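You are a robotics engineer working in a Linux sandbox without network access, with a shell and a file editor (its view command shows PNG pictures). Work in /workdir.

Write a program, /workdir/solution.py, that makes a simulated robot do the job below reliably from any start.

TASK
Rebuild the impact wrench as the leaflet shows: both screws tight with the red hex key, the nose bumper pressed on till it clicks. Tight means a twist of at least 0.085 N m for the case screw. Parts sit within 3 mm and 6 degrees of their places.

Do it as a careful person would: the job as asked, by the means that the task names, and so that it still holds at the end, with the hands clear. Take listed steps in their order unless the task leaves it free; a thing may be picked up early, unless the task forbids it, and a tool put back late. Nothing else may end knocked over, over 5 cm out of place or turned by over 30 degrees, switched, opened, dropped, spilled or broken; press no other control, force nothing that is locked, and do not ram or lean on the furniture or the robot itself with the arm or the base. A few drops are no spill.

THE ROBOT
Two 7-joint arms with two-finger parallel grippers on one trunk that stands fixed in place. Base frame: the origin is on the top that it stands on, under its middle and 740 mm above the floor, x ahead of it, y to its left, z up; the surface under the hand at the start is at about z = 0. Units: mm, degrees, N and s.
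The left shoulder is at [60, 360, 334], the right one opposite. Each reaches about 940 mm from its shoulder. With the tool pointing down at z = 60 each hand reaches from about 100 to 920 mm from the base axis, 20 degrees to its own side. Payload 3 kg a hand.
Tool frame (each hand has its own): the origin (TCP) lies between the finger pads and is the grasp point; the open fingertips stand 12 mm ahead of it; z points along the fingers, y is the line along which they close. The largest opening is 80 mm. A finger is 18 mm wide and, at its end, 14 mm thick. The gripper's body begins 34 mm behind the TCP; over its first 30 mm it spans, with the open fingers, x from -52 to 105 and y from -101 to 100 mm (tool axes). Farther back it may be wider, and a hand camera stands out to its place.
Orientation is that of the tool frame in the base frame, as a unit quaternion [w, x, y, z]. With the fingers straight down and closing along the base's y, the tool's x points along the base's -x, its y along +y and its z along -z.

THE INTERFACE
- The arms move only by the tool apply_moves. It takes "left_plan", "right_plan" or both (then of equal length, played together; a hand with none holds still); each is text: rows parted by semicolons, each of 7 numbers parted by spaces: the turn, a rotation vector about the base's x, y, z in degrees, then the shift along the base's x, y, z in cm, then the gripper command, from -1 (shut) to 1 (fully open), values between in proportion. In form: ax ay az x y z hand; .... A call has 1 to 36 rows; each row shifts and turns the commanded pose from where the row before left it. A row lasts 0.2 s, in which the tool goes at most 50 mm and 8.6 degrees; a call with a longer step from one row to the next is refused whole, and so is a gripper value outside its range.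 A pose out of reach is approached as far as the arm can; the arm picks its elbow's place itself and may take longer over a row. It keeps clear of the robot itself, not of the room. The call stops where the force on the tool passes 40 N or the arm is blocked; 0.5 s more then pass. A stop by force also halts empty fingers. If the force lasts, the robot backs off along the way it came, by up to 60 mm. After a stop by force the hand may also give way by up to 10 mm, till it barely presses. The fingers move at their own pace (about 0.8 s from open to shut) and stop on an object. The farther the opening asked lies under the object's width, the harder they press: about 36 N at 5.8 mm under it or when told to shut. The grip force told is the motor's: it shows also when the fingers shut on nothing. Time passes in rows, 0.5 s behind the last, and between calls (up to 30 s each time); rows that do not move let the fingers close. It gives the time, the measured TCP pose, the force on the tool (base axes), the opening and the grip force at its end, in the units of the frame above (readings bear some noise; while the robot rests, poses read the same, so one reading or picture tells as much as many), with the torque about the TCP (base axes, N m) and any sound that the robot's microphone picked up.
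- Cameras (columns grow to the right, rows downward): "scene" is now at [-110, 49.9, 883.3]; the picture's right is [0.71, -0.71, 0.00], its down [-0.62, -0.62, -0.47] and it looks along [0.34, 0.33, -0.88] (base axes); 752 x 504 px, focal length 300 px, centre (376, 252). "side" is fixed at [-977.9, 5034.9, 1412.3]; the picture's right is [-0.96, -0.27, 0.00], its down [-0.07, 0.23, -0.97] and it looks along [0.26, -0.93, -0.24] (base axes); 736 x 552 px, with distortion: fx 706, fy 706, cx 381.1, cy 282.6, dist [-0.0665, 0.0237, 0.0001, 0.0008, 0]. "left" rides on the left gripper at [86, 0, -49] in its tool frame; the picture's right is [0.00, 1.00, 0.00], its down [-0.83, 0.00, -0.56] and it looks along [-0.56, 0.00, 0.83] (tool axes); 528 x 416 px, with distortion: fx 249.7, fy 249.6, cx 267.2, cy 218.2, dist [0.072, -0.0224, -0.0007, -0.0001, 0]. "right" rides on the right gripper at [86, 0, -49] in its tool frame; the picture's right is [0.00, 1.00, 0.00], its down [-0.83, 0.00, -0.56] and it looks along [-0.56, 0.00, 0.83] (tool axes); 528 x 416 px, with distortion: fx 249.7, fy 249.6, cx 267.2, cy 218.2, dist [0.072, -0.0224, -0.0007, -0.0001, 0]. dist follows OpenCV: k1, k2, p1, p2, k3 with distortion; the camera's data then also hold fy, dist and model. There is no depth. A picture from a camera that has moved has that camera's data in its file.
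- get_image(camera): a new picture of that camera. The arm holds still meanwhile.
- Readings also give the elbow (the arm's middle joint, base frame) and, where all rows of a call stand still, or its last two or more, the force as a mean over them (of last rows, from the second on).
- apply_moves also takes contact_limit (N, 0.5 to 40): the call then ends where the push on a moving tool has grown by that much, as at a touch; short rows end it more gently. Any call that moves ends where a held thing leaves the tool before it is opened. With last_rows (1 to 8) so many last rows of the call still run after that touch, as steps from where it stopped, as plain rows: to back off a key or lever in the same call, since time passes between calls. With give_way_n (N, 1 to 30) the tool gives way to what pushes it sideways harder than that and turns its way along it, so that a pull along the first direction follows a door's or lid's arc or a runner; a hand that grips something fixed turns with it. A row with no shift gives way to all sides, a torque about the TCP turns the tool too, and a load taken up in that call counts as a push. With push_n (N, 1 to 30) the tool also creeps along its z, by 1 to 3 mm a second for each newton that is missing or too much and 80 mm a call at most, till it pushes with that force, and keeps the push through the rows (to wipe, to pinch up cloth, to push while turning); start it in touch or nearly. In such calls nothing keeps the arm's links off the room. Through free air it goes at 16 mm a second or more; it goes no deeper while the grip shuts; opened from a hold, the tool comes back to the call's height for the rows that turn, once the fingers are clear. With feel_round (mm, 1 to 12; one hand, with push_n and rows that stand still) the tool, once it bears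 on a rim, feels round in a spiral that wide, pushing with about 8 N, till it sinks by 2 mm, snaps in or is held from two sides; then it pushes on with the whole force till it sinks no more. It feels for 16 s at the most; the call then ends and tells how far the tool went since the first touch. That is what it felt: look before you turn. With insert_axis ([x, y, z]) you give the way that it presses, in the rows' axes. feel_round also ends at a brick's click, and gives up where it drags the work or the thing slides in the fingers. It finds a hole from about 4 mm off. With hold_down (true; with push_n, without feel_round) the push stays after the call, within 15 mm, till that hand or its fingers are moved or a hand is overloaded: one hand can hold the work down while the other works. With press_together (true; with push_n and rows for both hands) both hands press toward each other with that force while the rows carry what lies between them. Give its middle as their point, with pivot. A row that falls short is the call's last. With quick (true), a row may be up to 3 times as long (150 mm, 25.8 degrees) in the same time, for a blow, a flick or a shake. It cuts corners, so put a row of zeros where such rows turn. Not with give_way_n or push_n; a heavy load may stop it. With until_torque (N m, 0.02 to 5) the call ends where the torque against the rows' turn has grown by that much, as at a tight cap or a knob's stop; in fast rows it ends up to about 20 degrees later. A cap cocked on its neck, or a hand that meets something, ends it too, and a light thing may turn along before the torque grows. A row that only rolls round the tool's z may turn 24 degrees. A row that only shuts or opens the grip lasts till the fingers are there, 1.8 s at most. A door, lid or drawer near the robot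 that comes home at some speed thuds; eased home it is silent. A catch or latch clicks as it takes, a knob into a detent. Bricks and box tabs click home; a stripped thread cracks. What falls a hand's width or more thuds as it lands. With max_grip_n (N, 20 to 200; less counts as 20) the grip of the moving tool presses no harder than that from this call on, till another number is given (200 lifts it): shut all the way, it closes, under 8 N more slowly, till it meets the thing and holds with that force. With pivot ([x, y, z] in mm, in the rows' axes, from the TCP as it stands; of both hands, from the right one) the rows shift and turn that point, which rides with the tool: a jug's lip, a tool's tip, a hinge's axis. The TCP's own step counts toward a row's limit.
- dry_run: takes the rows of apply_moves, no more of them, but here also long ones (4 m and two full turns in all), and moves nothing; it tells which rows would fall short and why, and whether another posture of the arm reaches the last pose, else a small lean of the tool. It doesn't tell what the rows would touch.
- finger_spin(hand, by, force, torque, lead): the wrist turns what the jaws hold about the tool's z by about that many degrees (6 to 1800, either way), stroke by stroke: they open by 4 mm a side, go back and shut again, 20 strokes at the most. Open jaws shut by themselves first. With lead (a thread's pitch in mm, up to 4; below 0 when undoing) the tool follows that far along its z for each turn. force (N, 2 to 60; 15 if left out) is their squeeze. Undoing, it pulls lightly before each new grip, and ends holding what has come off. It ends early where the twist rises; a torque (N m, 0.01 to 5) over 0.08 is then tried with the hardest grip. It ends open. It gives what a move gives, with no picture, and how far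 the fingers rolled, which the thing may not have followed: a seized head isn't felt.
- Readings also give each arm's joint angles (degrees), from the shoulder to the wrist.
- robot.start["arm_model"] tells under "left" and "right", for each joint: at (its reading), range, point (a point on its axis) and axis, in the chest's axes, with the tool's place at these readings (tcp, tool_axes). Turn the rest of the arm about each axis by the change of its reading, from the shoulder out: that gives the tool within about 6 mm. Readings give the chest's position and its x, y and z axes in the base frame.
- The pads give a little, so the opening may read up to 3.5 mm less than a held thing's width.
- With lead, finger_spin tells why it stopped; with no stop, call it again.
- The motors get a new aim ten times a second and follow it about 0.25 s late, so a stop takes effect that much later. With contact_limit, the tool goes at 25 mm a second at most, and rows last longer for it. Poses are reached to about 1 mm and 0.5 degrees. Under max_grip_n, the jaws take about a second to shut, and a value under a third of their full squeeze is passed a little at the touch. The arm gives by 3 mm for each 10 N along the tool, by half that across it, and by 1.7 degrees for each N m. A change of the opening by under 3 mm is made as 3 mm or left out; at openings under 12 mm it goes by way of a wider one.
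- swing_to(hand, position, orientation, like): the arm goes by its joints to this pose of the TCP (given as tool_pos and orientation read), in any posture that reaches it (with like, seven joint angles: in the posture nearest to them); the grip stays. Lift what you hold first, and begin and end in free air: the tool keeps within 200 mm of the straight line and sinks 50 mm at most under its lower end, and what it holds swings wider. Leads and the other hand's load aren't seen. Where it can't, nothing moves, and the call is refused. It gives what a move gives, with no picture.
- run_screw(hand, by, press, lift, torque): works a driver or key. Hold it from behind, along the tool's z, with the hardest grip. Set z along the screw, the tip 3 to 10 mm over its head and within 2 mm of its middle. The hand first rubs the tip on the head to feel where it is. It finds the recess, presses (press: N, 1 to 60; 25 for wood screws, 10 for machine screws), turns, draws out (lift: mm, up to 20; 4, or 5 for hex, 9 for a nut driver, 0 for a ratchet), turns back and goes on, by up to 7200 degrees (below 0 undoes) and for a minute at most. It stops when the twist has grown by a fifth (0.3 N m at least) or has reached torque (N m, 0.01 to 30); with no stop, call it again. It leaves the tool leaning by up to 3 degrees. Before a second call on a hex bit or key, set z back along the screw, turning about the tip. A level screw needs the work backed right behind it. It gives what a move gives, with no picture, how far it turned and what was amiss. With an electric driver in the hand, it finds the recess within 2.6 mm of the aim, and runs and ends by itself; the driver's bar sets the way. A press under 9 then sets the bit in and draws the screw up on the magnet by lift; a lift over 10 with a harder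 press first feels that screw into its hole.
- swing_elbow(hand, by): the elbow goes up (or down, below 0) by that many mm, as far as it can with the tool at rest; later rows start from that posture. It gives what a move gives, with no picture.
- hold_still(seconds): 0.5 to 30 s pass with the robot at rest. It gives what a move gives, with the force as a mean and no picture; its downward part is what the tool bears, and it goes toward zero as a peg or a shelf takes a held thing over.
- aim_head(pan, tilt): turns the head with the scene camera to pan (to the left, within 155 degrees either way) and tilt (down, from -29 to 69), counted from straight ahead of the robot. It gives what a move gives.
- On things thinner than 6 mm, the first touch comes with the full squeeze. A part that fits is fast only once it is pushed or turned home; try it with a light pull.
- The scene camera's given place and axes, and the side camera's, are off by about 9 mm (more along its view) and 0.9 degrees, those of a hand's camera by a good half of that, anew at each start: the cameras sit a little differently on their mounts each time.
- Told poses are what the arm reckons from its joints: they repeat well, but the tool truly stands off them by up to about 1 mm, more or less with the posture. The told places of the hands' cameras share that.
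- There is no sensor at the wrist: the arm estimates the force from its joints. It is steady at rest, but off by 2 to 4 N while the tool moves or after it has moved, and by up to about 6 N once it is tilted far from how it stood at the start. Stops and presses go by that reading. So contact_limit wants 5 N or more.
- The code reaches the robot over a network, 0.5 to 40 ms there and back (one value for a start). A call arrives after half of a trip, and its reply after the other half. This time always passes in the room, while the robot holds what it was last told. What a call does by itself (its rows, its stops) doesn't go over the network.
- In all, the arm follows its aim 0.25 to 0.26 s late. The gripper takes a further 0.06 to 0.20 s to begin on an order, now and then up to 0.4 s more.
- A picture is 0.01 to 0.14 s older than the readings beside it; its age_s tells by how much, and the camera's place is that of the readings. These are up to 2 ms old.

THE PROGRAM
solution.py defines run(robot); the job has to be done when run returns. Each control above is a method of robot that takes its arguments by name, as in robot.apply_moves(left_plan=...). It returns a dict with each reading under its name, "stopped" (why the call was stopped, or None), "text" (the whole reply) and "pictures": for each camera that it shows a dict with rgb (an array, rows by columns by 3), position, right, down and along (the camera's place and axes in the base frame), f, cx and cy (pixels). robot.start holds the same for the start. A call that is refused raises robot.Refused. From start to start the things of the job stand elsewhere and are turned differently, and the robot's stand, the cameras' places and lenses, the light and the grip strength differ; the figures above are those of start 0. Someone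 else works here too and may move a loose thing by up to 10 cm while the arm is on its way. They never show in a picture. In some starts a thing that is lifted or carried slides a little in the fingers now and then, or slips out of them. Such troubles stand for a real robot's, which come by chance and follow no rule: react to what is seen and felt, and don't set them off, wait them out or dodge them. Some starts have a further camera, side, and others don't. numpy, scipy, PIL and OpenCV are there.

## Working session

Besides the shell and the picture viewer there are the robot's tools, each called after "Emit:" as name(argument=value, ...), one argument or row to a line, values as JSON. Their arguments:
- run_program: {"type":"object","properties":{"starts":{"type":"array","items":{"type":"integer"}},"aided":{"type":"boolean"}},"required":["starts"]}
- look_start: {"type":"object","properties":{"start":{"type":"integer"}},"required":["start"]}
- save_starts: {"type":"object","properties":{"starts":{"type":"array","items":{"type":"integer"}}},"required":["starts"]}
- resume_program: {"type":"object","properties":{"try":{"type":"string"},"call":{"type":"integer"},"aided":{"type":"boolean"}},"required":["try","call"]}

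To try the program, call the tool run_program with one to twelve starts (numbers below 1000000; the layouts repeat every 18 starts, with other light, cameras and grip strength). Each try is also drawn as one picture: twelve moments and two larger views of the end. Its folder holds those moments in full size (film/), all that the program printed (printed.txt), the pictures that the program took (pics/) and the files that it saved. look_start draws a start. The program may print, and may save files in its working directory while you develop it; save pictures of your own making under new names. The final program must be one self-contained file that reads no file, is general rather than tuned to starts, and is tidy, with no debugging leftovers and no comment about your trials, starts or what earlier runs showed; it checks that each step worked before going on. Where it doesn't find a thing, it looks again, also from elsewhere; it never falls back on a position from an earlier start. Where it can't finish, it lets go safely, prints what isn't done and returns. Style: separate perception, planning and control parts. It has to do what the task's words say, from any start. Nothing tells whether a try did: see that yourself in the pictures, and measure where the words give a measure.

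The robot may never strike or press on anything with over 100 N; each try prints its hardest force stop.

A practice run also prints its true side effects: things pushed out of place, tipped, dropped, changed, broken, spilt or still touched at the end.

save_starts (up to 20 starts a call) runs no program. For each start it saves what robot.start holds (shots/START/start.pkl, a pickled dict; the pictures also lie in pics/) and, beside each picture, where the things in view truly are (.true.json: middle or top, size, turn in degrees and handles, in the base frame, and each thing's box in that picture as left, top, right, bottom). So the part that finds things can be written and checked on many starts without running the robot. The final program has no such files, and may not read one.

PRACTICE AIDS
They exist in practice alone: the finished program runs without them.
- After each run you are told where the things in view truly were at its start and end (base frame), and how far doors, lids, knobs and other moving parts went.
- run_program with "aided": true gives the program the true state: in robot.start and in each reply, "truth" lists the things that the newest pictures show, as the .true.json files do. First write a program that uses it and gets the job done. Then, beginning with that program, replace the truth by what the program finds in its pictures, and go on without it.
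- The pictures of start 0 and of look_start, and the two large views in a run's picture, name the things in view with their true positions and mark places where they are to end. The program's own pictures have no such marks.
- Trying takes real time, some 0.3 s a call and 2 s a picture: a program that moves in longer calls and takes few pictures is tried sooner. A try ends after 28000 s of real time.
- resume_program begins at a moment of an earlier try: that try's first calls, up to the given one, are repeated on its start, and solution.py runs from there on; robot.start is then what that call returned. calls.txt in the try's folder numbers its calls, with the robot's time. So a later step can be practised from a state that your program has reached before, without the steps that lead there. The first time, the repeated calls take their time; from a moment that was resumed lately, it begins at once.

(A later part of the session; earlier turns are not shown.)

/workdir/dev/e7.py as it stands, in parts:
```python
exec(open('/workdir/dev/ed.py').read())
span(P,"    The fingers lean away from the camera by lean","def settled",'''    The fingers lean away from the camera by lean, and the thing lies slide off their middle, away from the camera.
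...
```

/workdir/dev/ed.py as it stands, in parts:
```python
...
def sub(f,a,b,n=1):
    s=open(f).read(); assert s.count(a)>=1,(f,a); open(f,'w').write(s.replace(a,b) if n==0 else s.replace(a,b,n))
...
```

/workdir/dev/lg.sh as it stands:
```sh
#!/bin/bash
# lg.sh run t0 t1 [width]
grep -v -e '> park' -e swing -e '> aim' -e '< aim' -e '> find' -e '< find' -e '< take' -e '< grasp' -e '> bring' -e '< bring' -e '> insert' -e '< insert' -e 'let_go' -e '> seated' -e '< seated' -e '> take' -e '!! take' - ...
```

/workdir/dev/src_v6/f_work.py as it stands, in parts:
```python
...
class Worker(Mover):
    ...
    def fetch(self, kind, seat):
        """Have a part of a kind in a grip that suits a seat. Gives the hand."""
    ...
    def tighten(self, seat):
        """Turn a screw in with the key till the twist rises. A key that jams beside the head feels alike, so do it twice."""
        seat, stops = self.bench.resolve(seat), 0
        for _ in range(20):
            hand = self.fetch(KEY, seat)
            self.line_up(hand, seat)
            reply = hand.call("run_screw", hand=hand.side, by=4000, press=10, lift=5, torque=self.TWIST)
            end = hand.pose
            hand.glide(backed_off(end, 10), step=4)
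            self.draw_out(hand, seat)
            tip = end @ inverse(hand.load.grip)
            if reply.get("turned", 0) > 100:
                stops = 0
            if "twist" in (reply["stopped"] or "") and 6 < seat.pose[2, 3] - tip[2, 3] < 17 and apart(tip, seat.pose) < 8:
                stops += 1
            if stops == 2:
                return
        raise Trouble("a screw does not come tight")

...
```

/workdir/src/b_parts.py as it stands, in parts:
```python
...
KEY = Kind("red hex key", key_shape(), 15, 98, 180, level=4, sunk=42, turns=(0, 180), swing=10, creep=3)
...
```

```bash
cd /workdir && sed -i 's/        for _ in range(20):\n            hand = self.fetch(KEY/X/' src/f_work.py && python3 - <<'E'
exec(open('/workdir/dev/ed.py').read())
sub(W,"for _ in range(20):\n            hand = self.fetch(KEY","for _ in range(30):\n            hand = self.fetch(KEY")
E
bash dev/lg.sh 039_start71 1600 1640 170 | head -16
```

```text
1600 #791 l <230.3 -410.5 160.7 y179.8 t13.1> F [-0.1 0.9 1.9] gap 15 
1606 #792 l <231 -410.3 115.2 y179.3 t13.3> F [-0.1 1.1 5.4] gap 15 {cl: 6} 
1608 #793 l <230.9 -410.3 115.2 y179.3 t13.2> F [0 0.6 1.9] gap 23 
1609 #794 l <230.7 -410.2 127.7 y179.3 t13.2> F [0.3 0.2 0.2] gap 23 
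1610 #796 l <230.1 -410.3 155.6 y179.3 t13.2> F [0.8 0.4 -0.4] gap 23 
1610 M red hex key m0.57 [2.2 0.4 0 0 0 0.2] err[2.7 0.2 -0.8] yaw1 tilt0
1610 > press_bumper
1610 > grasp bumper<76.9 -152 0 y0 t0> Reach(left <76.9 -152 13.5 y120 t0> hover118 c56 q[16 41 71 131 -55 49 -115.])
1610 !! grasp Trouble('the left arm has no free way')
1610 > grasp bumper<76.9 -152 0 y0 t0> Reach(left <76.9 -152 13.5 y135 t0> hover118 c56 q[16 41 71 131 -55 49 -100.])
1610 !! grasp Trouble('the left arm has no free way')
1610 > grasp bumper<76.9 -152 0 y0 t0> Reach(left <76.9 -152 13.5 y105 t0> hover118 c56 q[16 41 71 131 -55 49 -130.])
```

```bash
cd /workdir && cat dev/mk.sh && wc -l src/*.py dev/trace.py && bash dev/mk.sh && wc -l solution.py && ls
```

```text
#!/bin/bash
# mk.sh [extra...] : traced build
cd /workdir; cat src/a_head.py src/b_shapes.py src/b_parts.py src/c_vision.py src/c_eyes.py src/d_plan.py src/e_ctrl.py src/f_work.py dev/trace.py $(for e in "$@"; do echo dev/$e.py; done) > solution.py; python3 -c "import ast;ast.parse(open('solution.py').read())"
   102 src/a_head.py
   242 src/b_parts.py
   177 src/b_shapes.py
   174 src/c_eyes.py
   287 src/c_vision.py
   681 src/d_plan.py
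   140 src/e_ctrl.py
   457 src/f_work.py
   113 dev/trace.py
  2373 total
2373 solution.py
dev
m.png
m0.png
m1.png
m2.png
pics
runs
shots
solution.py
src
start0
```

Emit:
run_program(
  starts=[88,90,73,74,75,76],
)

```text
start 88: the program ran to its end; ended at 1730 s after 971 calls; force stops 0; side effects: none; picture: runs/040_start88/film.png
truly, at the start (base frame, mm): planet gear middle [122.0, 195.0, 5.0], turned 149.0 degrees; planet gear middle [365.0, 94.0, 5.0], turned -28.0 degrees; planet gear middle [277.0, 173.0, 5.0], turned 64.0 degrees; ring gear spindle middle [435.0, 144.0, 34.0], turned -14.0 degrees; spring seat middle [84.0, -43.0, 6.0], turned -25.0 degrees; hammer spring middle [186.0, 63.0, 11.0], turned 169.0 degrees; striking hammer middle [336.0, 32.0, 13.0], turned -59.0 degrees; square drive anvil middle [338.0, 168.0, 25.0], turned -29.0 degrees; thrust washer middle [290.0, -225.0, 14.0], turned -90.0 degrees; hammer case middle [455.0, -287.0, 46.0], turned 129.0 degrees; case screw middle [225.0, -285.0, 40.0], turned -90.0 degrees; case screw middle [225.0, -335.0, 40.0], turned -90.0 degrees; nose bumper middle [156.0, -172.0, 6.0], turned -156.0 degrees; leaflet middle [679.0, -120.0, 133.0], turned -88.0 degrees; red hex key middle [225.0, -410.0, 62.0], turned 0.0 degrees
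truly, at the end (base frame, mm): ring gear spindle middle [286.0, -101.0, 104.0], turned -59.0 degrees; spring seat middle [285.0, -100.0, 92.0], turned 21.0 degrees; striking hammer middle [286.0, -100.0, 125.0], turned -90.0 degrees; hammer case middle [574.0, -448.0, 31.0], turned 62.0 degrees; case screw middle [225.0, -285.0, 40.0], turned -90.0 degrees; case screw middle [225.0, -335.0, 40.0], turned -90.0 degrees; nose bumper middle [156.0, -172.0, 6.0], turned -156.0 degrees
t254 #161 Gone the spring seat does not stay where it is meant to be
t304 #173 Gone the spring seat does not stay where it is meant to be
t328 #187 Gone the spring seat does not stay where it is meant to be
t548 #342 Trouble the right arm cannot go that way: it found no way there; nothing moved
t607 #388 Gone the hammer case does not stay where it is meant to be
t688 #427 Gone the hammer case does not stay where it is meant to be
t855 #512 Gone the hammer case does not stay where it is meant to be
t1021 #597 Gone the hammer case does not stay where it is meant to be
t1189 #685 Trouble the left arm cannot go that way: it found no way there; nothing moved
t1209 #690 Gone the hammer case does not stay where it is meant to be
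t1380 #777 Gone the hammer case does not stay where it is meant to be
t1544 #862 Gone the hammer case does not stay where it is meant to be
t1726 #968 Trouble the hammer case is not to be seen
t1726 #968 Trouble the hammer case is not to be seen
Stopped because the hammer case is not to be seen. Not done: fit a hammer case; fit a case screw; fit a case screw; tighten a case screw; tighten a case screw; put the key back; press the nose bumper on.

start 90: the program ran to its end; ended at 2157 s after 1125 calls; force stops 2, the hardest at 120 N; side effects: none; picture: runs/040_start90/film.png
truly, at the start (base frame, mm): planet gear middle [369.0, 388.0, 5.0], turned -153.0 degrees; planet gear middle [140.0, 166.0, 5.0], turned -161.0 degrees; ring gear spindle middle [432.0, 508.0, 34.0], turned -16.0 degrees; spring seat middle [292.0, 497.0, 6.0], turned 2.0 degrees; hammer spring middle [356.0, 245.0, 11.0], turned -99.0 degrees; striking hammer middle [270.0, 278.0, 13.0], turned 108.0 degrees; square drive anvil middle [142.0, 467.0, 25.0], turned 94.0 degrees; thrust washer middle [290.0, 25.0, 14.0], turned -90.0 degrees; hammer case middle [382.0, 14.0, 46.0], turned -49.0 degrees; case screw middle [225.0, -35.0, 40.0], turned -90.0 degrees; case screw middle [225.0, -85.0, 40.0], turned -90.0 degrees; nose bumper middle [327.0, -100.0, 6.0], turned 65.0 degrees; leaflet middle [609.0, 209.0, 133.0], turned -96.0 degrees; red hex key middle [225.0, -160.0, 62.0], turned 0.0 degrees
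truly, at the end (base frame, mm): ring gear spindle middle [286.0, 150.0, 104.0], turned -11.0 degrees; striking hammer middle [286.0, 150.0, 125.0], turned 96.0 degrees; square drive anvil middle [286.0, 150.0, 155.0], turned -77.0 degrees; hammer case middle [285.0, 150.0, 116.0], turned -91.0 degrees; case screw middle [285.0, 109.0, 100.0], turned 76.0 degrees; case screw middle [285.0, 191.0, 100.0], turned -109.0 degrees; nose bumper middle [285.0, 150.0, 154.0], turned 49.0 degrees; red hex key middle [225.0, -160.0, 62.0], turned 0.0 degrees; leaflet middle [609.0, 209.0, 133.0], turned -96.0 degrees; pump strainer middle [340.0, -1120.0, 26.0], turned -90.0 degrees
t289 #164 Trouble the left arm cannot go that way: it found no way there; nothing moved
t547 #343 Gone the hammer case does not stay where it is meant to be

start 73: the program ran to its end; ended at 1722 s after 923 calls; force stops 0; side effects: none; picture: runs/040_start73/film.png
truly, at the start (base frame, mm): planet gear middle [342.0, 286.0, 5.0], turned -98.0 degrees; planet gear middle [319.0, 37.0, 5.0], turned -115.0 degrees; planet gear middle [466.0, 53.0, 5.0], turned -98.0 degrees; ring gear spindle middle [253.0, 35.0, 34.0], turned 1.0 degrees; spring seat middle [264.0, 209.0, 6.0], turned -27.0 degrees; hammer spring middle [167.0, 55.0, 11.0], turned 23.0 degrees; striking hammer middle [394.0, -225.0, 13.0], turned 168.0 degrees; square drive anvil middle [428.0, 115.0, 25.0], turned -31.0 degrees; thrust washer middle [290.0, -225.0, 14.0], turned -90.0 degrees; hammer case middle [117.0, -171.0, 46.0], turned 116.0 degrees; nose bumper middle [376.0, -333.0, 6.0], turned -123.0 degrees; leaflet middle [669.0, -145.0, 133.0], turned -85.0 degrees; red hex key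 middle [225.0, -410.0, 62.0], turned 0.0 degrees
truly, at the end (base frame, mm): planet gear middle [298.0, -100.0, 75.0], turned -151.0 degrees; planet gear middle [278.0, -88.0, 75.0], turned -126.0 degrees; ring gear spindle middle [284.0, -101.0, 104.0], turned -9.0 degrees; spring seat middle [284.0, -101.0, 92.0], turned -102.0 degrees; hammer spring middle [284.0, -100.0, 100.0], turned 8.0 degrees; striking hammer middle [284.0, -101.0, 125.0], turned -90.0 degrees; square drive anvil middle [284.0, -101.0, 155.0], turned -89.0 degrees; thrust washer middle [284.0, -101.0, 140.0], turned -118.0 degrees; hammer case middle [285.0, -101.0, 116.0], turned -91.0 degrees; case screw middle [285.0, -59.0, 100.0], turned -88.0 degrees; case screw middle [285.0, -141.0, 100.0], turned 97.0 degrees; nose bumper middle [285.0, -101.0, 154.0], turned 147.0 degrees; red hex key middle [225.0, -408.0, 62.0], turned 1.0 degrees
t240 #178 Trouble the ring gear spindle does not go in
t329 #230 Trouble the ring gear spindle does not go in
t345 #239 Gone the ring gear spindle does not stay where it is meant to be

start 74: the program ran to its end; ended at 1536 s after 753 calls; force stops 1, the hardest at 40 N; side effects: none; picture: runs/040_start74/film.png
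truly, at the start (base frame, mm): planet gear middle [488.0, 207.0, 5.0], turned 170.0 degrees; planet gear middle [204.0, -68.0, 5.0], turned -76.0 degrees; planet gear middle [524.0, 251.0, 5.0], turned -5.0 degrees; ring gear spindle middle [336.0, 144.0, 34.0], turned -145.0 degrees; spring seat middle [157.0, 127.0, 6.0], turned 157.0 degrees; hammer spring middle [102.0, 217.0, 11.0], turned -16.0 degrees; striking hammer middle [296.0, 279.0, 13.0], turned 177.0 degrees; square drive anvil middle [506.0, 84.0, 25.0], turned 147.0 degrees; thrust washer middle [290.0, -125.0, 14.0], turned -90.0 degrees; hammer case middle [379.0, -139.0, 46.0], turned -172.0 degrees; nose bumper middle [349.0, -284.0, 6.0], turned -13.0 degrees; leaflet middle [648.0, -86.0, 133.0], turned -91.0 degrees
truly, at the end (base frame, mm): ring gear spindle middle [286.0, 0.0, 104.0], turned 140.0 degrees; striking hammer middle [286.0, 0.0, 125.0], turned 90.0 degrees; square drive anvil middle [286.0, 0.0, 155.0], turned -90.0 degrees; hammer case middle [285.0, 0.0, 116.0], turned -91.0 degrees; case screw middle [285.0, -41.0, 100.0], turned 80.0 degrees; nose bumper middle [285.0, 0.0, 154.0], turned -73.0 degrees; red hex key middle [224.0, -309.0, 62.0], turned 0.0 degrees; leaflet middle [648.0, -86.0, 133.0], turned -91.0 degrees

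start 75: the program ran to its end; ended at 565 s after 362 calls; force stops 0; side effects: none; picture: runs/040_start75/film.png
truly, at the start (base frame, mm): planet gear middle [439.0, 302.0, 5.0], turned 36.0 degrees; planet gear middle [178.0, -97.0, 5.0], turned 59.0 degrees; planet gear middle [249.0, 314.0, 5.0], turned -80.0 degrees; ring gear spindle middle [277.0, 156.0, 34.0], turned -15.0 degrees; spring seat middle [455.0, 249.0, 6.0], turned -81.0 degrees; hammer spring middle [357.0, 87.0, 11.0], turned -61.0 degrees; striking hammer middle [128.0, 69.0, 13.0], turned 69.0 degrees; square drive anvil middle [383.0, 146.0, 25.0], turned -81.0 degrees; thrust washer middle [290.0, -125.0, 14.0], turned -90.0 degrees; hammer case middle [428.0, -174.0, 46.0], turned 30.0 degrees; case screw middle [225.0, -185.0, 40.0], turned -90.0 degrees; case screw middle [225.0, -235.0, 40.0], turned -90.0 degrees; nose bumper middle [380.0, -304.0, 6.0], turned 151.0 degrees; leaflet middle [639.0, 85.0, 133.0], turned -92.0 degrees; red hex key middle [225.0, -310.0, 62.0], turned 0.0 degrees
truly, at the end (base frame, mm): planet gear middle [279.0, -11.0, 75.0], turned -9.0 degrees; planet gear middle [299.0, 0.0, 75.0], turned 75.0 degrees; ring gear spindle middle [286.0, 1.0, 104.0], turned -60.0 degrees; spring seat middle [286.0, 1.0, 92.0], turned -79.0 degrees; hammer spring middle [285.0, 2.0, 100.0], turned -166.0 degrees; striking hammer middle [286.0, 1.0, 125.0], turned -90.0 degrees; square drive anvil middle [384.0, 186.0, 10.0], turned 111.0 degrees; thrust washer middle [290.0, -125.0, 14.0], turned -90.0 degrees; hammer case middle [428.0, -174.0, 46.0], turned 30.0 degrees; case screw middle [225.0, -185.0, 40.0], turned -90.0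 degrees; case screw middle [225.0, -235.0, 40.0], turned -90.0 degrees; nose bumper middle [380.0, -304.0, 6.0], turned 151.0 degrees
t201 #137 Gone the ring gear spindle does not stay where it is meant to be
t392 #270 Gone the square drive anvil does not stay where it is meant to be
t423 #292 Gone the square drive anvil does not stay where it is meant to be
t432 #298 Gone the square drive anvil does not stay where it is meant to be
t445 #306 Gone the square drive anvil does not stay where it is meant to be
t533 #359 Trouble there is no room for the hand round the square drive anvil
t533 #359 Trouble there is no room for the hand round the square drive anvil
t533 #359 Trouble there is no room for the hand round the square drive anvil
t533 #359 Trouble there is no room for the hand round the square drive anvil
t533 #359 Trouble there is no room for the hand round the square drive anvil
Stopped because there is no room for the hand round the square drive anvil. Not done: fit a square drive anvil; fit a thrust washer; fit a hammer case; fit a case screw; fit a case screw; tighten a case screw; tighten a case screw; put the key back; press the nose bumper on.

start 76: the program ran to its end; ended at 1214 s after 645 calls; force stops 0; side effects: none; picture: runs/040_start76/film.png
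truly, at the start (base frame, mm): planet gear middle [342.0, -67.0, 5.0], turned -78.0 degrees; planet gear middle [267.0, 423.0, 5.0], turned 43.0 degrees; planet gear middle [375.0, 253.0, 5.0], turned -38.0 degrees; ring gear spindle middle [180.0, 171.0, 34.0], turned 32.0 degrees; spring seat middle [395.0, 355.0, 6.0], turned 111.0 degrees; hammer spring middle [207.0, 336.0, 11.0], turned 138.0 degrees; striking hammer middle [295.0, 260.0, 13.0], turned -59.0 degrees; square drive anvil middle [457.0, 284.0, 25.0], turned 90.0 degrees; thrust washer middle [290.0, -25.0, 14.0], turned -90.0 degrees; hammer case middle [404.0, -173.0, 46.0], turned -146.0 degrees; nose bumper middle [416.0, -25.0, 6.0], turned -149.0 degrees; leaflet middle [609.0, 131.0, 133.0], turned -89.0 degrees; red hex key middle [225.0, -210.0, 62.0], turned 0.0 degrees
truly, at the end (base frame, mm): ring gear spindle middle [284.0, 99.0, 104.0], turned -73.0 degrees; striking hammer middle [284.0, 99.0, 125.0], turned -90.0 degrees; square drive anvil middle [284.0, 99.0, 155.0], turned 92.0 degrees; hammer case middle [285.0, 100.0, 116.0], turned -89.0 degrees; case screw middle [285.0, 141.0, 100.0], turned 31.0 degrees; case screw middle [285.0, 59.0, 100.0], turned 65.0 degrees; nose bumper middle [285.0, 100.0, 154.0], turned -133.0 degrees; red hex key middle [224.0, -212.0, 62.0], turned 1.0 degrees; leaflet middle [609.0, 131.0, 133.0], turned -89.0 degrees
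```

```bash
cd /workdir && cat dev/lg.sh && cat dev/trace.py
```

```text
#!/bin/bash
# lg.sh run t0 t1 [width]
grep -v -e '> park' -e swing -e '> aim' -e '< aim' -e '> find' -e '< find' -e '< take' -e '< grasp' -e '> bring' -e '< bring' -e '> insert' -e '< insert' -e 'let_go' -e '> seated' -e '< seated' -e '> take' -e '!! take' -e '!! fit' /workdir/runs/$1*/log.txt | awk -v a=${2:-0} -v b=${3:-99999} '$1>=a && $1<=b' | sed -e "s/'contact_limit'/cl/; s/  */ /g; s/'push_n'/push/; s/'feel_round'/feel/; s/the [a-z]* tool went since the first touch/went/; s/stopped in row [0-9]* ([a-z]* hand)//; s/apply //; s/measure /M /; s/\.0\b//g; s/\. / /g; s/stops so far: [0-9]*, the hardest at [0-9]* N//; s/{'by.*15}//; s/^ //; s/^\([0-9]*\)\.[0-9]/\1/; s/-0\([] >]\)/0\1/g; s/\[ /[/g; s/: TOUCH/T/" | cut -c1-${4:-170}

# ---- development only: logging
import pickle,time,functools
np.set_printoptions(precision=1,suppress=True,linewidth=170)
LOG=open('log.txt','w'); STATE=dict(n=0,tag='',depth=0,t=0)
def log(*a): print('%6.1f'%STATE['t'],'  '*STATE['depth'],*a,file=LOG,flush=True)
def brief(x):
    if isinstance(x,np.ndarray) and x.shape==(4,4): return '<%.1f %.1f %.1f y%.1f t%.1f>'%(*x[:3,3],yaw_of(x),min(tilt_of(x),180-tilt_of(x)))
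    if isinstance(x,Thing): return x.kind.name.split()[-1]+brief(x.pose)
    if isinstance(x,Kind): return x.name
    if isinstance(x,Hand): return x.side
    if isinstance(x,Reach): return 'Reach(%s %s hover%.0f c%.0f q%s)'%(x.side,brief(x.tool),length(x.hover[:3,3]-x.tool[:3,3]),x.cost,x.joints.round())
    if isinstance(x,Seat): return 'seat'+brief(x.pose)
    if isinstance(x,Shape): return 'shape'
    if isinstance(x,dict): return 'reply'
    if isinstance(x,(list,tuple)): return '['+' '.join(map(brief,x))+']'
    if isinstance(x,float): return '%.2f'%x
    return str(x)[:90]
def traced(cls,*names):
    for name in names:
        def wrap(f,name=name):
            def g(self,*a,**k):
                log('>',name,*map(brief,a)); STATE['depth']+=1; old=STATE['tag']; STATE['tag']=name+''.join('_'+x.kind.name.split()[-1] for x in [(y.load and y.load.thing) if isinstance(y,Hand) else y for y in a] if isinstance(x,Thing))[:12]
                try: r=f(self,*a,**k)
                except Exception as e: log('!!',name,repr(e)); raise
                finally: STATE['depth']-=1; STATE['tag']=old
                if r is not None: log('<',name,brief(r))
                return r
            return g
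        if hasattr(cls,name): setattr(cls,name,wrap(getattr(cls,name)))
_call=Link.call
def call(self,name,**k):
    STATE['n']+=1
    try: r=_call(self,name,**k)
    except Exception as e: log('#%d'%STATE['n'],name,'REFUSED',str(e)[:300]); raise
    R=self.readings; STATE['t']=R['time']
    side=k.get('hand') or ('left' if 'left_plan' in k else 'right' if 'right_plan' in k else None)
    if name=='get_image':
        d={a:b for a,b in R.items() if a not in('pictures',)}; d['pic']=r['pictures'][k['camera']]; d['cam']=k['camera']; d.update(STATE.get('extra',lambda:{})())
        pickle.dump(d,open('%04d_%s.pkl'%(STATE['n'],STATE['tag']),'wb'))
    elif name=='dry_run':
        if 'short' in r['text']: log('#%d dry'%STATE['n'],r['text'][:260].replace('\n',' | '))
    elif side:
        rest=[l for l in r['text'].split('\n') if not l.startswith(('chest','head','left_','right_','time','left m','right m','left j','right j'))]
        w,x,y,z=R[side+'_orientation']; T=pose(R[side+'_tool_pos'],Rotation.from_quat([x,y,z,w]).as_rotvec(degrees=True))
        log('#%d'%STATE['n'],name[:5],side[0],brief(T),'F',np.array(R[side+'_contact_force']),'gap',R[side+'_finger_gap'],{a:b for a,b in k.items() if a not in('hand','left_plan','right_plan','position','orientation','like','insert_axis')} or '',
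            'dq%.0f'%np.abs(np.array(k['like'])-R[side+'_joint angles']).max() if 'like' in k else '',' | '.join(rest).replace('the force on the tool changed by as much as was asked','TOUCH').split('; the commanded pose')[0][:500])
    return r
Link.call=call
traced(Mover,'take','grasp','make_room','set_down','bring','insert','let_go','draw_out','put','lay_down','pass_over','take_fallen')
traced(Worker,'fit','tighten','return_key','survey','calibrate','search','press_bumper')
traced(Eyes,'find','aim','seated')
KINDS={k.name:k for k in COUNTS}
def truth_of(kind,where):
    T=[t for t in STATE['link'].readings.get('truth',[]) if t['name']==kind.name]
    if not T: return ''
    c=moved(where,(0,0,kind.height/2)); t=min(T,key=lambda t:length(c-t['centre']))
    return 'err%s yaw%.0f tilt%.0f'%(c-t['centre'],wrapped(yaw_of(where)-t['yaw'],180)*bool(kind.period),t['tilt'])
def wrapf(name,after):
    f=globals()[name]
    def g(*a,**k):
        r=f(*a,**k); after(r,*a,**k); return r
    globals()[name]=g
def wrapm(cls,name,after):
    f=getattr(cls,name)
    def g(*a,**k):
        r=f(*a,**k); after(r,*a,**k); return r
    setattr(cls,name,g)
NAMES={k.shape:k for k in COUNTS}
def _m(r,view,shape,guess,*a,**k):
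    if not STATE.get('quiet'): log('measure',NAMES[shape].name if shape in NAMES else 'fixture','m%.2f'%r[1],np.roll(way_between(guess,r[0]),3),truth_of(NAMES[shape],r[0]) if shape in NAMES else brief(r[0]))
wrapf('measure',_m)
wrapm(Eyes,'correct_grip',lambda f,e,view,hand:log('grip m%.2f'%f.match,f.values,truth_of(hand.load.kind,view.tool@inverse(hand.load.grip))))
wrapm(Eyes,'refind_grip',lambda f,e,views,hand:log('REGRIP m%.2f'%f.match,f.values,truth_of(hand.load.kind,views[-1].tool@inverse(hand.load.grip))))
wrapm(Eyes,'true_camera',lambda r,e,views:log('camera',r,views[0].source.offset,brief(e.bench.plate)))
_stock=Eyes.take_stock
def stock(self,*a):
    old=list(self.bench.things); STATE['quiet']=True; _stock(self,*a); STATE['quiet']=False
    for t in old:
        if t not in self.bench.things: log('STOCK -',brief(t))
    for t in self.bench.things:
        if t not in old: log('STOCK +',brief(t),truth_of(t.kind,t.pose) if old else '')
Eyes.take_stock=stock
_init=Worker.__init__
def init(w,robot):
    _init(w,robot); STATE['link']=w.link; STATE['w']=w
    STATE['extra']=lambda:dict(things=[(t.kind.name,t.pose.copy(),t.fitted) for t in w.bench.things],held={s:(h.load.kind.name,h.load.grip.copy(),copy(h.load.thing.pose)) for s,h in w.hands.items() if h.load},
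        fixtures={n:w.bench.fixtures[globals()[n]] for n in ('JIG','RACK','LEAFLET','STAND') if globals()[n] in w.bench.fixtures},cams={s:(c.offset.copy(),c.wood) for s,c in w.eyes.cameras.items()})
Worker.__init__=init
for _c in (Trouble,Gone):
    def _i(self,*a,_o=_c.__init__): _o(self,*a); print('t%.0f #%d'%(STATE['t'],STATE['n']),type(self).__name__,self)
    _c.__init__=_i

def true_thing(kind,where):
    T=[t for t in STATE['link'].readings.get('truth',[]) if t['name']==kind.name]
    c=moved(where,(0,0,kind.height/2))
    return min(T,key=lambda t:length(c-t['centre'])) if T else None
def _lined(target,w,hand,seat,*_):
    kind=hand.load.kind; t=true_thing(kind,hand.held_pose); v=STATE.get('view'); y0=STATE.get('y0')
    if t and seat.landmark and seat.base is not RACK and y0 is not None:
        err=moved(v.tool@inverse(hand.load.grip),(0,0,kind.height/2))-t['centre']; goal=target@inverse(hand.load.grip)
        spots=[np.array((285,y0,0))+d for d in ([PIN_RADIUS*heading(a) for a in PIN_BEARINGS] if kind is GEAR else [(0,41,0),(0,-41,0)] if kind in(SCREW,KEY) else [(0,0,0)])]
        miss=min(((goal[:3,3]-err-s)[:2] for s in spots),key=length); R=target[:2,:2]
        log('MISS',kind.name.split()[-1],hand.side[0],'%.2f'%length(miss),'tool %.2f %.2f'%tuple(R.T@miss),'grip %.2f %.2f'%tuple(R.T@-err[:2]),'tilt %.1f'%t['tilt'])
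wrapm(Mover,'line_up',_lined)
def _looked(v,e,hand):
    STATE['view']=v
    for t in STATE['link'].readings.get('truth',[]):
        if t['name']=='thrust washer' and 'y0' not in STATE: STATE['y0']=round((t['centre'][1]+125)/50)*50
wrapm(Eyes,'look',_looked)

wrapm(Planner,'level_way',lambda r,p,hand,way:log('LEVEL',r and len(r),len(way),'dq%.0f'%np.abs(way[-1]-hand.joints).max()))
wrapm(Planner,'way',lambda r,p,hand,joints:hand.load and log('WAY',len(r),(joints-hand.joints).round()))
```

```bash
cd /workdir && cat src/a_head.py src/b_parts.py
```

```text
"""Rebuild the impact wrench on its jig, following the steps of the leaflet.

Lengths are mm, angles degrees and poses 4 x 4 matrices in the base frame.
The file has five parts: geometry, shapes, perception, planning and control.
"""
from copy import copy
from dataclasses import dataclass, field, replace
from functools import cached_property, partial
from itertools import product

import cv2
import numpy as np
from scipy import ndimage
from scipy.spatial import KDTree
from scipy.spatial.transform import Rotation


class Trouble(Exception):
    """A step did not work out."""


    """A part is not where it was: it has slipped out of the fingers, or someone has moved it."""

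    def __init__(self, kind, place):
        super().__init__(f"the {kind.name} does not stay where it is meant to be")
        self.kind, self.place = kind, place


# =============================================================================
# Geometry
# =============================================================================

def pose(xyz=(0, 0, 0), turn=(0, 0, 0)):
    """The pose at xyz, turned by a rotation vector."""
    matrix = np.eye(4)
    matrix[:3, :3] = cv2.Rodrigues(np.radians(np.array(turn, float)))[0]
    matrix[:3, 3] = xyz
    return matrix


def standing(xyz, yaw=0.0):
    """The pose of an upright thing."""
    return pose(xyz, (0, 0, yaw))


def pointing_down(xyz, yaw=0.0):
    """The pose of a tool that points down, its camera looking toward the bearing yaw."""
    return standing(xyz, yaw) @ pose(turn=(0, 180, 0))


def shifted(matrix, by):
    return pose(by) @ matrix


def raised(matrix, by):
    return shifted(matrix, (0, 0, by))


def inverse(matrix):
    return np.linalg.inv(matrix)


def moved(matrix, points):
    return np.asarray(points, float) @ matrix[:3, :3].T + matrix[:3, 3]


def turn_between(start, end):
    """The rotation vector, about the base axes, that takes one pose to another."""
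    return Rotation.from_matrix(end[:3, :3] @ start[:3, :3].T).as_rotvec(degrees=True)


def way_between(start, end):
    """The turn and the shift that take one pose to another."""
    return np.r_[turn_between(start, end), end[:3, 3] - start[:3, 3]]


def yaw_of(matrix):
    """The turn about the vertical, for upright things and for tools that point down."""
    return float(np.degrees(np.arctan2(-matrix[0, 1], matrix[1, 1])))


def tilt_of(matrix):
    return float(np.degrees(np.arccos(np.clip(matrix[2, 2], -1, 1))))


def wrapped(angle, period=360.0):
    return (angle + period / 2) % period - period / 2


def length(vector):
    return np.linalg.norm(vector, axis=-1)


def apart(a, b):
    """The level distance between two poses."""
    return float(length(a[:2, 3] - b[:2, 3]))


def heading(angle):
    return np.array([np.cos(np.radians(angle)), np.sin(np.radians(angle)), 0.0])


STEEL = Paint((-0.22, -0.34, -0.1), (-0.12, -0.19, 0.9))
SLATE = Paint((-0.23, -0.38, -0.9), (-0.12, -0.22, 0.0))
BLACK = Paint((-0.25, -0.35, -3.0), (0.05, 0.03, -0.65))
GREY = Paint((-0.25, -0.38, -3.0), (-0.04, -0.11, 0.9))
DULL = Paint((-0.25, -0.38, -3.0), (0.03, -0.02, -0.35))
PAPER = Paint((-0.2, -0.3, -0.2), (-0.08, -0.12, 0.8))
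BRASS = Paint((-0.1, 0.25, -0.6), (0.12, 1.5, 0.8))
BLUE = Paint((-1.5, -1.5, -1.5), (-0.24, -0.48, 0.3))
TEAL = Paint((-0.42, -0.42, -1.0), (-0.26, -0.24, 0.2))
ORANGE = Paint((0.15, 0.05, -0.7), (0.5, 0.45, 0.6))
PURPLE = Paint((0.1, -1.0, -1.0), (0.5, -0.5, 0.2))
RED = Paint((0.3, -0.35, -2.5), (3.0, -0.02, 0.3))

PIN_RADIUS, PIN_BEARINGS, HOLE_RADIUS = 13.5, (0, 120, 240), 41.0
PLATE_HEIGHT, BOARD_HEIGHT, RACK_HEIGHT = 70.0, 12.0, 46.0
PLATE_HOLES = (0, HOLE_RADIUS, -1), (0, -HOLE_RADIUS, -1)
KEY_HOLE, SCREW_HOLES = (0, 0, 4), ((0, 75, 4), (0, 125, 4))


def turned(tubes, rims, paint, inside, outside, flanks=()):
    """A round shape of tubes. Its edges and its patch of colour are level circles (radius, z)."""
    return Shape(tubes, [circle(radius, z) for radius, z in rims], flanks, [Patch(paint, rings(*inside), rings(*outside))])


def hammer_shape():
    body = Tube(25.8, 0, 20, 7.4)
    solids, edges = [body], [circle(25.6, 19.6), circle(7.4, 19.4), circle(25.8, 0.3)]
    for side in (0, 180):
        lug = np.array([14 * heading(side - 23.5)] + [25.3 * heading(side + a) for a in np.linspace(-23.5, 23.5, 5)]
                       + [14 * heading(side + 23.5)])[:, :2]
        solids.append(Prism(lug, 20, 27))
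        edges += border(lug, 26.9)
    return Shape(solids, edges, [body], [Patch(STEEL, rings((12, 20), (21, 20)), rings((35, 12)))],
                 turns=range(-90, 90, 10))


def anvil_shape():
    wings, square = rectangle(5.5, 23.6), rectangle(6.3, 6.3)
    collar, shaft = Tube(11, 0, 7.3), Tube(9.25, 7.3, 35.3)
    edges = border(wings, 7.3) + border(wings, 0.2) + border(square, 48.2) + uprights(square, 35.3, 48)
    patch = Patch(BLACK, np.r_[lattice([0], [0], [5, 25, 42]), lattice([0], [-20, -13, 13, 20], [4])],
                  np.r_[lattice([-17, 17], [-17, 0, 17], [3]), lattice([0], [-31, 31], [3])])
    return Shape([Prism(wings, 0, 7.3), Prism(square, 35.3, 49), collar, shaft],
                 edges + [circle(11, 0.2), circle(9.25, 35.3)], [shaft], [patch], range(0, 180, 12), (-10, -5, 0, 5, 10))


def case_shape():
    solids, flanks = [Tube(31, 0, 77), Tube(16, 77, 91, 10.2)], [Tube(31, 2, 70)]
    edges = [circle(radius, z) for radius, z in ((30.9, 76.9), (31.1, 73.1), (31, 1.2), (16, 79.5), (16.1, 90.6), (9.95, 91.1))]
    for side in (1, -1):
        at = (HOLE_RADIUS * side, 0)
        solids += [Tube(7.4, 0, 59.6, at=at), Prism(rectangle(6, 7.4, (35 * side, 0)), 0, 59.6)]
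        edges += [circle(7.35, 59.9, at, (-90 * side, 180 - 90 * side)), circle(3.05, 59.4, at, count=24)]
        edges += [line((31 * side, y, 59.9), (*at[:1], y, 59.9)) for y in (7.35, -7.35)]
        flanks.append(Tube(7.35, 2, 56, at=at))
    patch = Patch(STEEL, rings((25, 78), (13, 90)), rings((50, 75)))
    return Shape(solids, edges, flanks, [patch], turns=range(-90, 90, 6))


def screw_shape():
    edges = [circle(4.65, 71.8), circle(4.7, 65.9), circle(2.75, 71.9), circle(2.6, 0.2)]
    patch = Patch(BLACK, np.r_[lattice([0], [0], [69, 62, 55]), rings((2.5, 70), count=4)], rings((10, 70)))
    return Shape([Tube(4.9, 66, 71.8), Tube(2.9, 0, 66)], edges, [Tube(4.8, 66.5, 71.3), Tube(2.9, 1, 65)], [patch])


def key_shape():
    edges = [line((-33, y, 114.2), (33, y, 114.2), 20) for y in (7.05, -7.05)] + [circle(2.6, 0.2, count=40)]
    edges += [line((x, -4, z), (x, 4, z), 20) for x in (37.4, -37.4) for z in (115.3, 100.2)]
    patch = Patch(RED, lattice([0, -16, 16, -32, 32], [-2, 2], [112]),
                  np.r_[lattice([-25, 0, 25], [-17, 17], [112]), lattice([-47, 47], [0], [112])])
    return Shape([Prism(rectangle(37.6, 7.3), 100.2, 114.4), Tube(2.7, 0, 101)], edges, [Tube(2.85, 1, 80)], [patch],
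                 range(0, 180, 10), (-6, -3, 0, 3, 6))


def plate_shape():
    """The motor's plate with its three pins and two screw holes; its top is at z = 0."""
    middle, ear = 33.8, 8.8
    spread = np.degrees(np.arccos((middle - ear) / HOLE_RADIUS))
    pins = [Tube(2.4, 0, 12, at=PIN_RADIUS * heading(angle)[:2]) for angle in PIN_BEARINGS]
    solids, edges = [Tube(5.2, 0, 10), Tube(middle, -8, 0)] + pins, []
    for side in (90, 270):
        hole = HOLE_RADIUS * heading(side)
        solids.append(Tube(ear, -8, 0, 3.7, hole[:2]))
        edges += [circle(middle, -0.2, arc=(side + spread, side + 180 - spread)), circle(3.75, 0, hole[:2]),
                  circle(ear, -0.2, hole[:2], (side - spread, side + spread))]
        edges += [line(middle * heading(angle) - (0, 0, 0.2), hole + ear * heading(angle) - (0, 0, 0.2))
                  for angle in (side - spread, side + spread)]
    return Shape(solids, edges, turns=(-1, 0, 1))


def jig_shape():
    """The wrench's motor, grip and battery, clamped on their board, in the frame of the plate."""
    board = rectangle(110, 60, (60, 0))
    solids = [Prism(board, -70, -58), Tube(32, -58, -8), Prism(rectangle(56, 18, (78, 0)), -58, -21),
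              Prism(rectangle(13, 8, (55, 0)), -58, -13), Prism(rectangle(13, 30, (145.5, 0)), -58, -8),
              Prism(rectangle(3, 23, (103, 0)), -58, -16), Prism(rectangle(3, 45, (103, 0)), -58, -52)]
    patches = [Patch(STEEL, rings((22, 0), (29, 0)), np.r_[rings((56, 0)), lattice([-41], [-15, 0, 15], [0])]),
               Patch(PURPLE, lattice([140, 151], [-22, 0, 22], [-8]), lattice([145], [-44, 44], [-8]))]
    return Shape(solids + PLATE.solids, PLATE.curves + border(board, -58), [], patches, range(0, 360, 8), range(-8, 9, 2))


def rack_shape():
    """The block that holds the key and the screws, in the frame of the key's hole."""
    block = rectangle(18, 85, (0, 60))
    patches = [Patch(TEAL, lattice([11, -11], [10, -18, 40, 100, 138], [46]),
                     np.r_[lattice([-32, 32], [-10, 60, 130], [46]), lattice([-8, 8], [-37, 157], [46])]),
               Patch(RED, rings((2, 116), count=4), lattice([0], [120], [116]))]
    edges = border(block, 46) + [circle(4, 46, hole[:2]) for hole in (KEY_HOLE, *SCREW_HOLES)]
    return Shape([Prism(block, 0, 46), Prism(rectangle(12, 107, (0, 60)), 0, 6)], edges, [], patches,
                 range(0, 360, 6), range(-4, 5, 2))


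def leaflet_shape():
    """The leaflet leans back from its foot; its frame is at the middle of that edge."""
    lean = np.array([[1, 0, 0], [0, 1, 0], [0.51, 0, 1]])
    across = [0, -200, -150, -100, -50, 50, 100, 150, 200]
    patches = [Patch(PAPER, lattice([0], across, [8, 20]) @ lean, lattice([-10, -22], across, [0])),
               Patch(PAPER, lattice([0], [-202, 202], [8, 30, 60]) @ lean, lattice([0], [-222, 222], [8, 30, 60]) @ lean)]
    steps = [Prism(rectangle(96.5 - 8.5 * step, 210, (96.5 + 8.5 * step, 0)), 0, 33.2 * (step + 1)) for step in range(8)]
    return Shape(steps, patches=patches, yaws=range(-30, 31, 2))


def pads_shape(gap):
    """The edges of the black finger pads that the hand's camera sees, in the tool frame."""
    runs = [((8.1, 2.5, 9.9), (8.1, 9, 9.9), 9), ((8.1, 9.7, 9), (8.1, 9.7, -5), 12),
            ((6, 8.1, -6), (-7, 8.1, -6), 12), ((-8.1, 1.5, -6), (-8.1, 7.5, -6), 8)]
    edges = [line(*(np.add(end, (0, gap / 2, 0)) * (1, side, 1) for end in ends), count)
             for *ends, count in runs for side in (1, -1)]
    return Shape([Tube(1, -100, -99)], edges)


def fingers_shape(gap):
    """What the fingers hide from the hand's camera, in the tool frame."""
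    pieces = [(9, 0, 12, -10, 11), (10, 2, 18, -18, 8), (10, 6, 28, -28, -8), (10, 12, 40, -45, -20)]
    return Shape([Prism(rectangle(half_x, (outer - inner) / 2, (0, side * (gap + inner + outer) / 2)), low, high)
                  for half_x, inner, outer, low, high in pieces for side in (1, -1)])


PLATE = plate_shape()
JIG, RACK, LEAFLET = jig_shape(), rack_shape(), leaflet_shape()
STAND = Shape([Tube(14, 0, 15), Prism(rectangle(12, 34), 0, 5)])


@dataclass(eq=False)
class Kind:
    """A kind of loose part. Its frame is at the middle of its foot."""
    name: str
    shape: Shape
    width: float            # across the place where it is gripped
    floor: float            # how far above its foot the fingertips stay
    period: float = 0       # the turn after which it looks the same; 0 if it is round
    level: float = 0        # the height of its foot where it waits
    sunk: float = 0         # how deep it stands in its holder there
    turns: tuple = ()       # the only bearings from which it can be gripped, if there are such
    swing: float = 0        # how far it may swing between the pads
    slide: float = 0        # how far off the middle of the pads it is best held
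    creep: float = 1        # how readily it shifts between the pads in use
    part: "Kind" = None     # for a part that has fallen over, its kind when it is upright

    def __post_init__(self):
        self.fallen, self.part = self.part is not None, self.part or self
        self.height = self.shape.corners[:, 2].max()
        self.reach = self.shape.reach
        self.opening, self.release = self.width + (28 if len(self.turns) > 2 else 16), self.width + 8
        self.close_look = max(40, self.height + 12 - self.floor, self.sunk + 5)
        self.hovers = (max(120 - self.floor - self.level, self.close_look + 25), self.close_look + 25,
                       max(self.close_look, self.sunk + 20))


GEAR = Kind("planet gear", turned([Tube(7.8, 0, 9.7, 2.9)], [(2.5, 9.8), (7.55, 10.1)], BRASS, [(5, 9.5)], [(15, 5)]),
            16.3, 1.5)
SPINDLE = Kind("ring gear spindle",
               turned([Tube(26.9, 0, 16.2), Tube(6.9, 16, 60.5), Tube(3.8, 60, 67.8)], [(26.9, 16.2), (26.8, 1), (2.75, 68)],
                      SLATE, [(13, 16), (22, 16)], [(36, 8)], [Tube(6.8, 16, 60)]), 13.9, 36, swing=10)
SEAT = Kind("spring seat",
            turned([Tube(17.9, 0, 2.7), Tube(10.4, 2.7, 12, 7.4)], [(17.85, 2.6), (10.3, 12.3), (7.2, 11.8)],
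                   STEEL, [(14.5, 3), (9, 12)], [(25, 2)]), 21.4, 5)
SPRING = Kind("hammer spring",
              turned([Tube(16.1, 0, 20.4, 13)], [(15.95, 20.4), (12.85, 20.3), (16, 3.15)],
                     BLUE, [(14.5, 19), (14.5, 10)], [(25, 10)], [Tube(16, 2, 19)]), 33, 8)
HAMMER = Kind("striking hammer", hammer_shape(), 52, 3, 180)
ANVIL = Kind("square drive anvil", anvil_shape(), 18.4, 14, 180, swing=10)
WASHER = Kind("thrust washer", turned([Tube(17.8, 0, 3, 10.2)], [(17.7, 3.3), (10.2, 3.5)], ORANGE, [(14, 3)], [(24, 3), (4, 3)]),
              36, -3.5, level=12, sunk=4, swing=66)
CASE = Kind("hammer case", case_shape(), 32, 80.5, 180, swing=10)
SCREW = Kind("case screw", screw_shape(), 10, 63, level=4, sunk=42, swing=14, slide=3)
KEY = Kind("red hex key", key_shape(), 15, 98, 180, level=4, sunk=42, turns=(0, 180), swing=10, creep=3)
BUMPER = Kind("nose bumper",
              turned([Tube(21.3, 0, 11.6, 16.4)], [(21.35, 11.6), (16.1, 12), (21.2, 1.8)],
                     BLACK, [(19, 11), (19, 3)], [(29, 6), (5, 3)], [Tube(21, 0, 11)]), 43, 1.5)
COUNTS = {GEAR: 3, SPINDLE: 1, SEAT: 1, SPRING: 1, HAMMER: 1, ANVIL: 1, WASHER: 1, CASE: 1, SCREW: 2, KEY: 1, BUMPER: 1}


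def fallen(part, width, floor, shape, turns=(0, 180)):
    """The kind of a part as it lies after a fall."""
    return Kind(f"fallen {part.name}", shape, width, floor, 360 * bool(turns), turns=turns, part=part)


def fallen_screw():
    patch = Patch(BLACK, lattice([0], [0], [36, 3, 14, 25, 47, 58, 69]),
                  np.r_[lattice([0], [-9, 9], [10, 35, 60]), lattice([0], [0], [-7, 79])])
    whole = Shape(SCREW.shape.solids, SCREW.shape.curves, SCREW.shape.flanks, [patch])
    return fallen(SCREW, 6, 0.7, Fallen(whole, 88.3, 0, (0, 0, 36), turns=(-3, 0, 3, 177, 180, 183)), ASKEW)


def fallen_keys():
    """The key lies flat, is propped on one end of its handle, or stands on its handle."""
    neck = Tube(5.6, 83, 96)
    edges = [line((-31, y, z), (31, y, z), 20) for y in (6, -6) for z in (97, 115)] + [circle(2.6, 0.2, count=16)]
    edges += [line((x, y, 101), (x, y, 112)) for x in (37.4, -37.4) for y in (7.1, -7.1)] + [circle(4.5, 82, count=16)]
    edges += [line((x, -4, z), (x, 4, z)) for x in (37.4, -37.4) for z in (98.5, 114.5)]
    whole = partial(Shape, [*KEY.shape.solids, neck], edges, [*KEY.shape.flanks, neck])
    flat = [Patch(DULL, lattice([0], [0], [65, 10, 25, 45, 78]), lattice([-10, 10], [0], [20, 45, 70])),
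            Patch(RED, lattice([0, -15, 15, -32, 32], [0], [107]), lattice([-25, 25], [0], [88, 125]))]
    propped = [Patch(RED, lattice([-27, -34, -15, 0, 15], [0], [107]), lattice([-34], [-25, 25], [107])),
               Patch(DULL, lattice([0], [0], [10, 25, 40, 55]), lattice([0], [-10, 10], [15, 45]))]
    headlong = [Patch(RED, np.r_[lattice([0], [5], [100]), lattice([-33, -20, 20, 33], [-3, 3], [101])],
                      lattice([-32, 32], [-14, 14], [105]))]
    return [fallen(KEY, 6, 1, Fallen(whole(flat), 90, 90, (0, 0, 65)), ASKEW),
            fallen(KEY, 15, 60, Fallen(whole(propped), 69.5, 0, (-27, 0, 107))),
            fallen(KEY, 6, 80, Fallen(whole(headlong), 180, 90, (0, 0, 0), turns=range(-8, 9, 2)))]


def fallen_spindle():
    solids = SPINDLE.shape.solids
    patch = Patch(GREY, np.r_[lattice([0, -18], [0, -18, 18], [8]), lattice([0], [0], [40, 50, 60])],
                  np.r_[lattice([0], [-35, 35], [8]), lattice([0], [-16, 16], [45, 60])])
    whole = Shape(solids, [circle(26.9, 16.2), circle(26.9, 0), circle(3.8, 67.8)], solids[:2], [patch])
    return fallen(SPINDLE, 54, 14, Fallen(whole, 115, 0, (0, 0, 8)))


def upside_down(part, radius, floor):
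    """A steel part that shows the flat underside of its widest tube."""
    patch = Patch(GREY, rings((10, 0), (radius - 3, 0)), rings((radius + 8, 0)))
    whole = Shape(part.shape.solids, [circle(radius, 0.6), circle(7.4, 0.4)], part.shape.flanks, [patch])
    return fallen(part, 2 * radius, floor, Fallen(whole, 180, 0, (0, 0, 0), (0,), (0,)), ())


# The fingers turn a thin rod into line as they shut, so it can also be gripped askew.
ASKEW = (0, 180, 22, -22, 158, -158, 45, -45, 135, -135)
FALLEN = [fallen_screw(), *fallen_keys(), fallen_spindle(), upside_down(HAMMER, 25.8, 13), upside_down(SEAT, 17.9, 4)]
```

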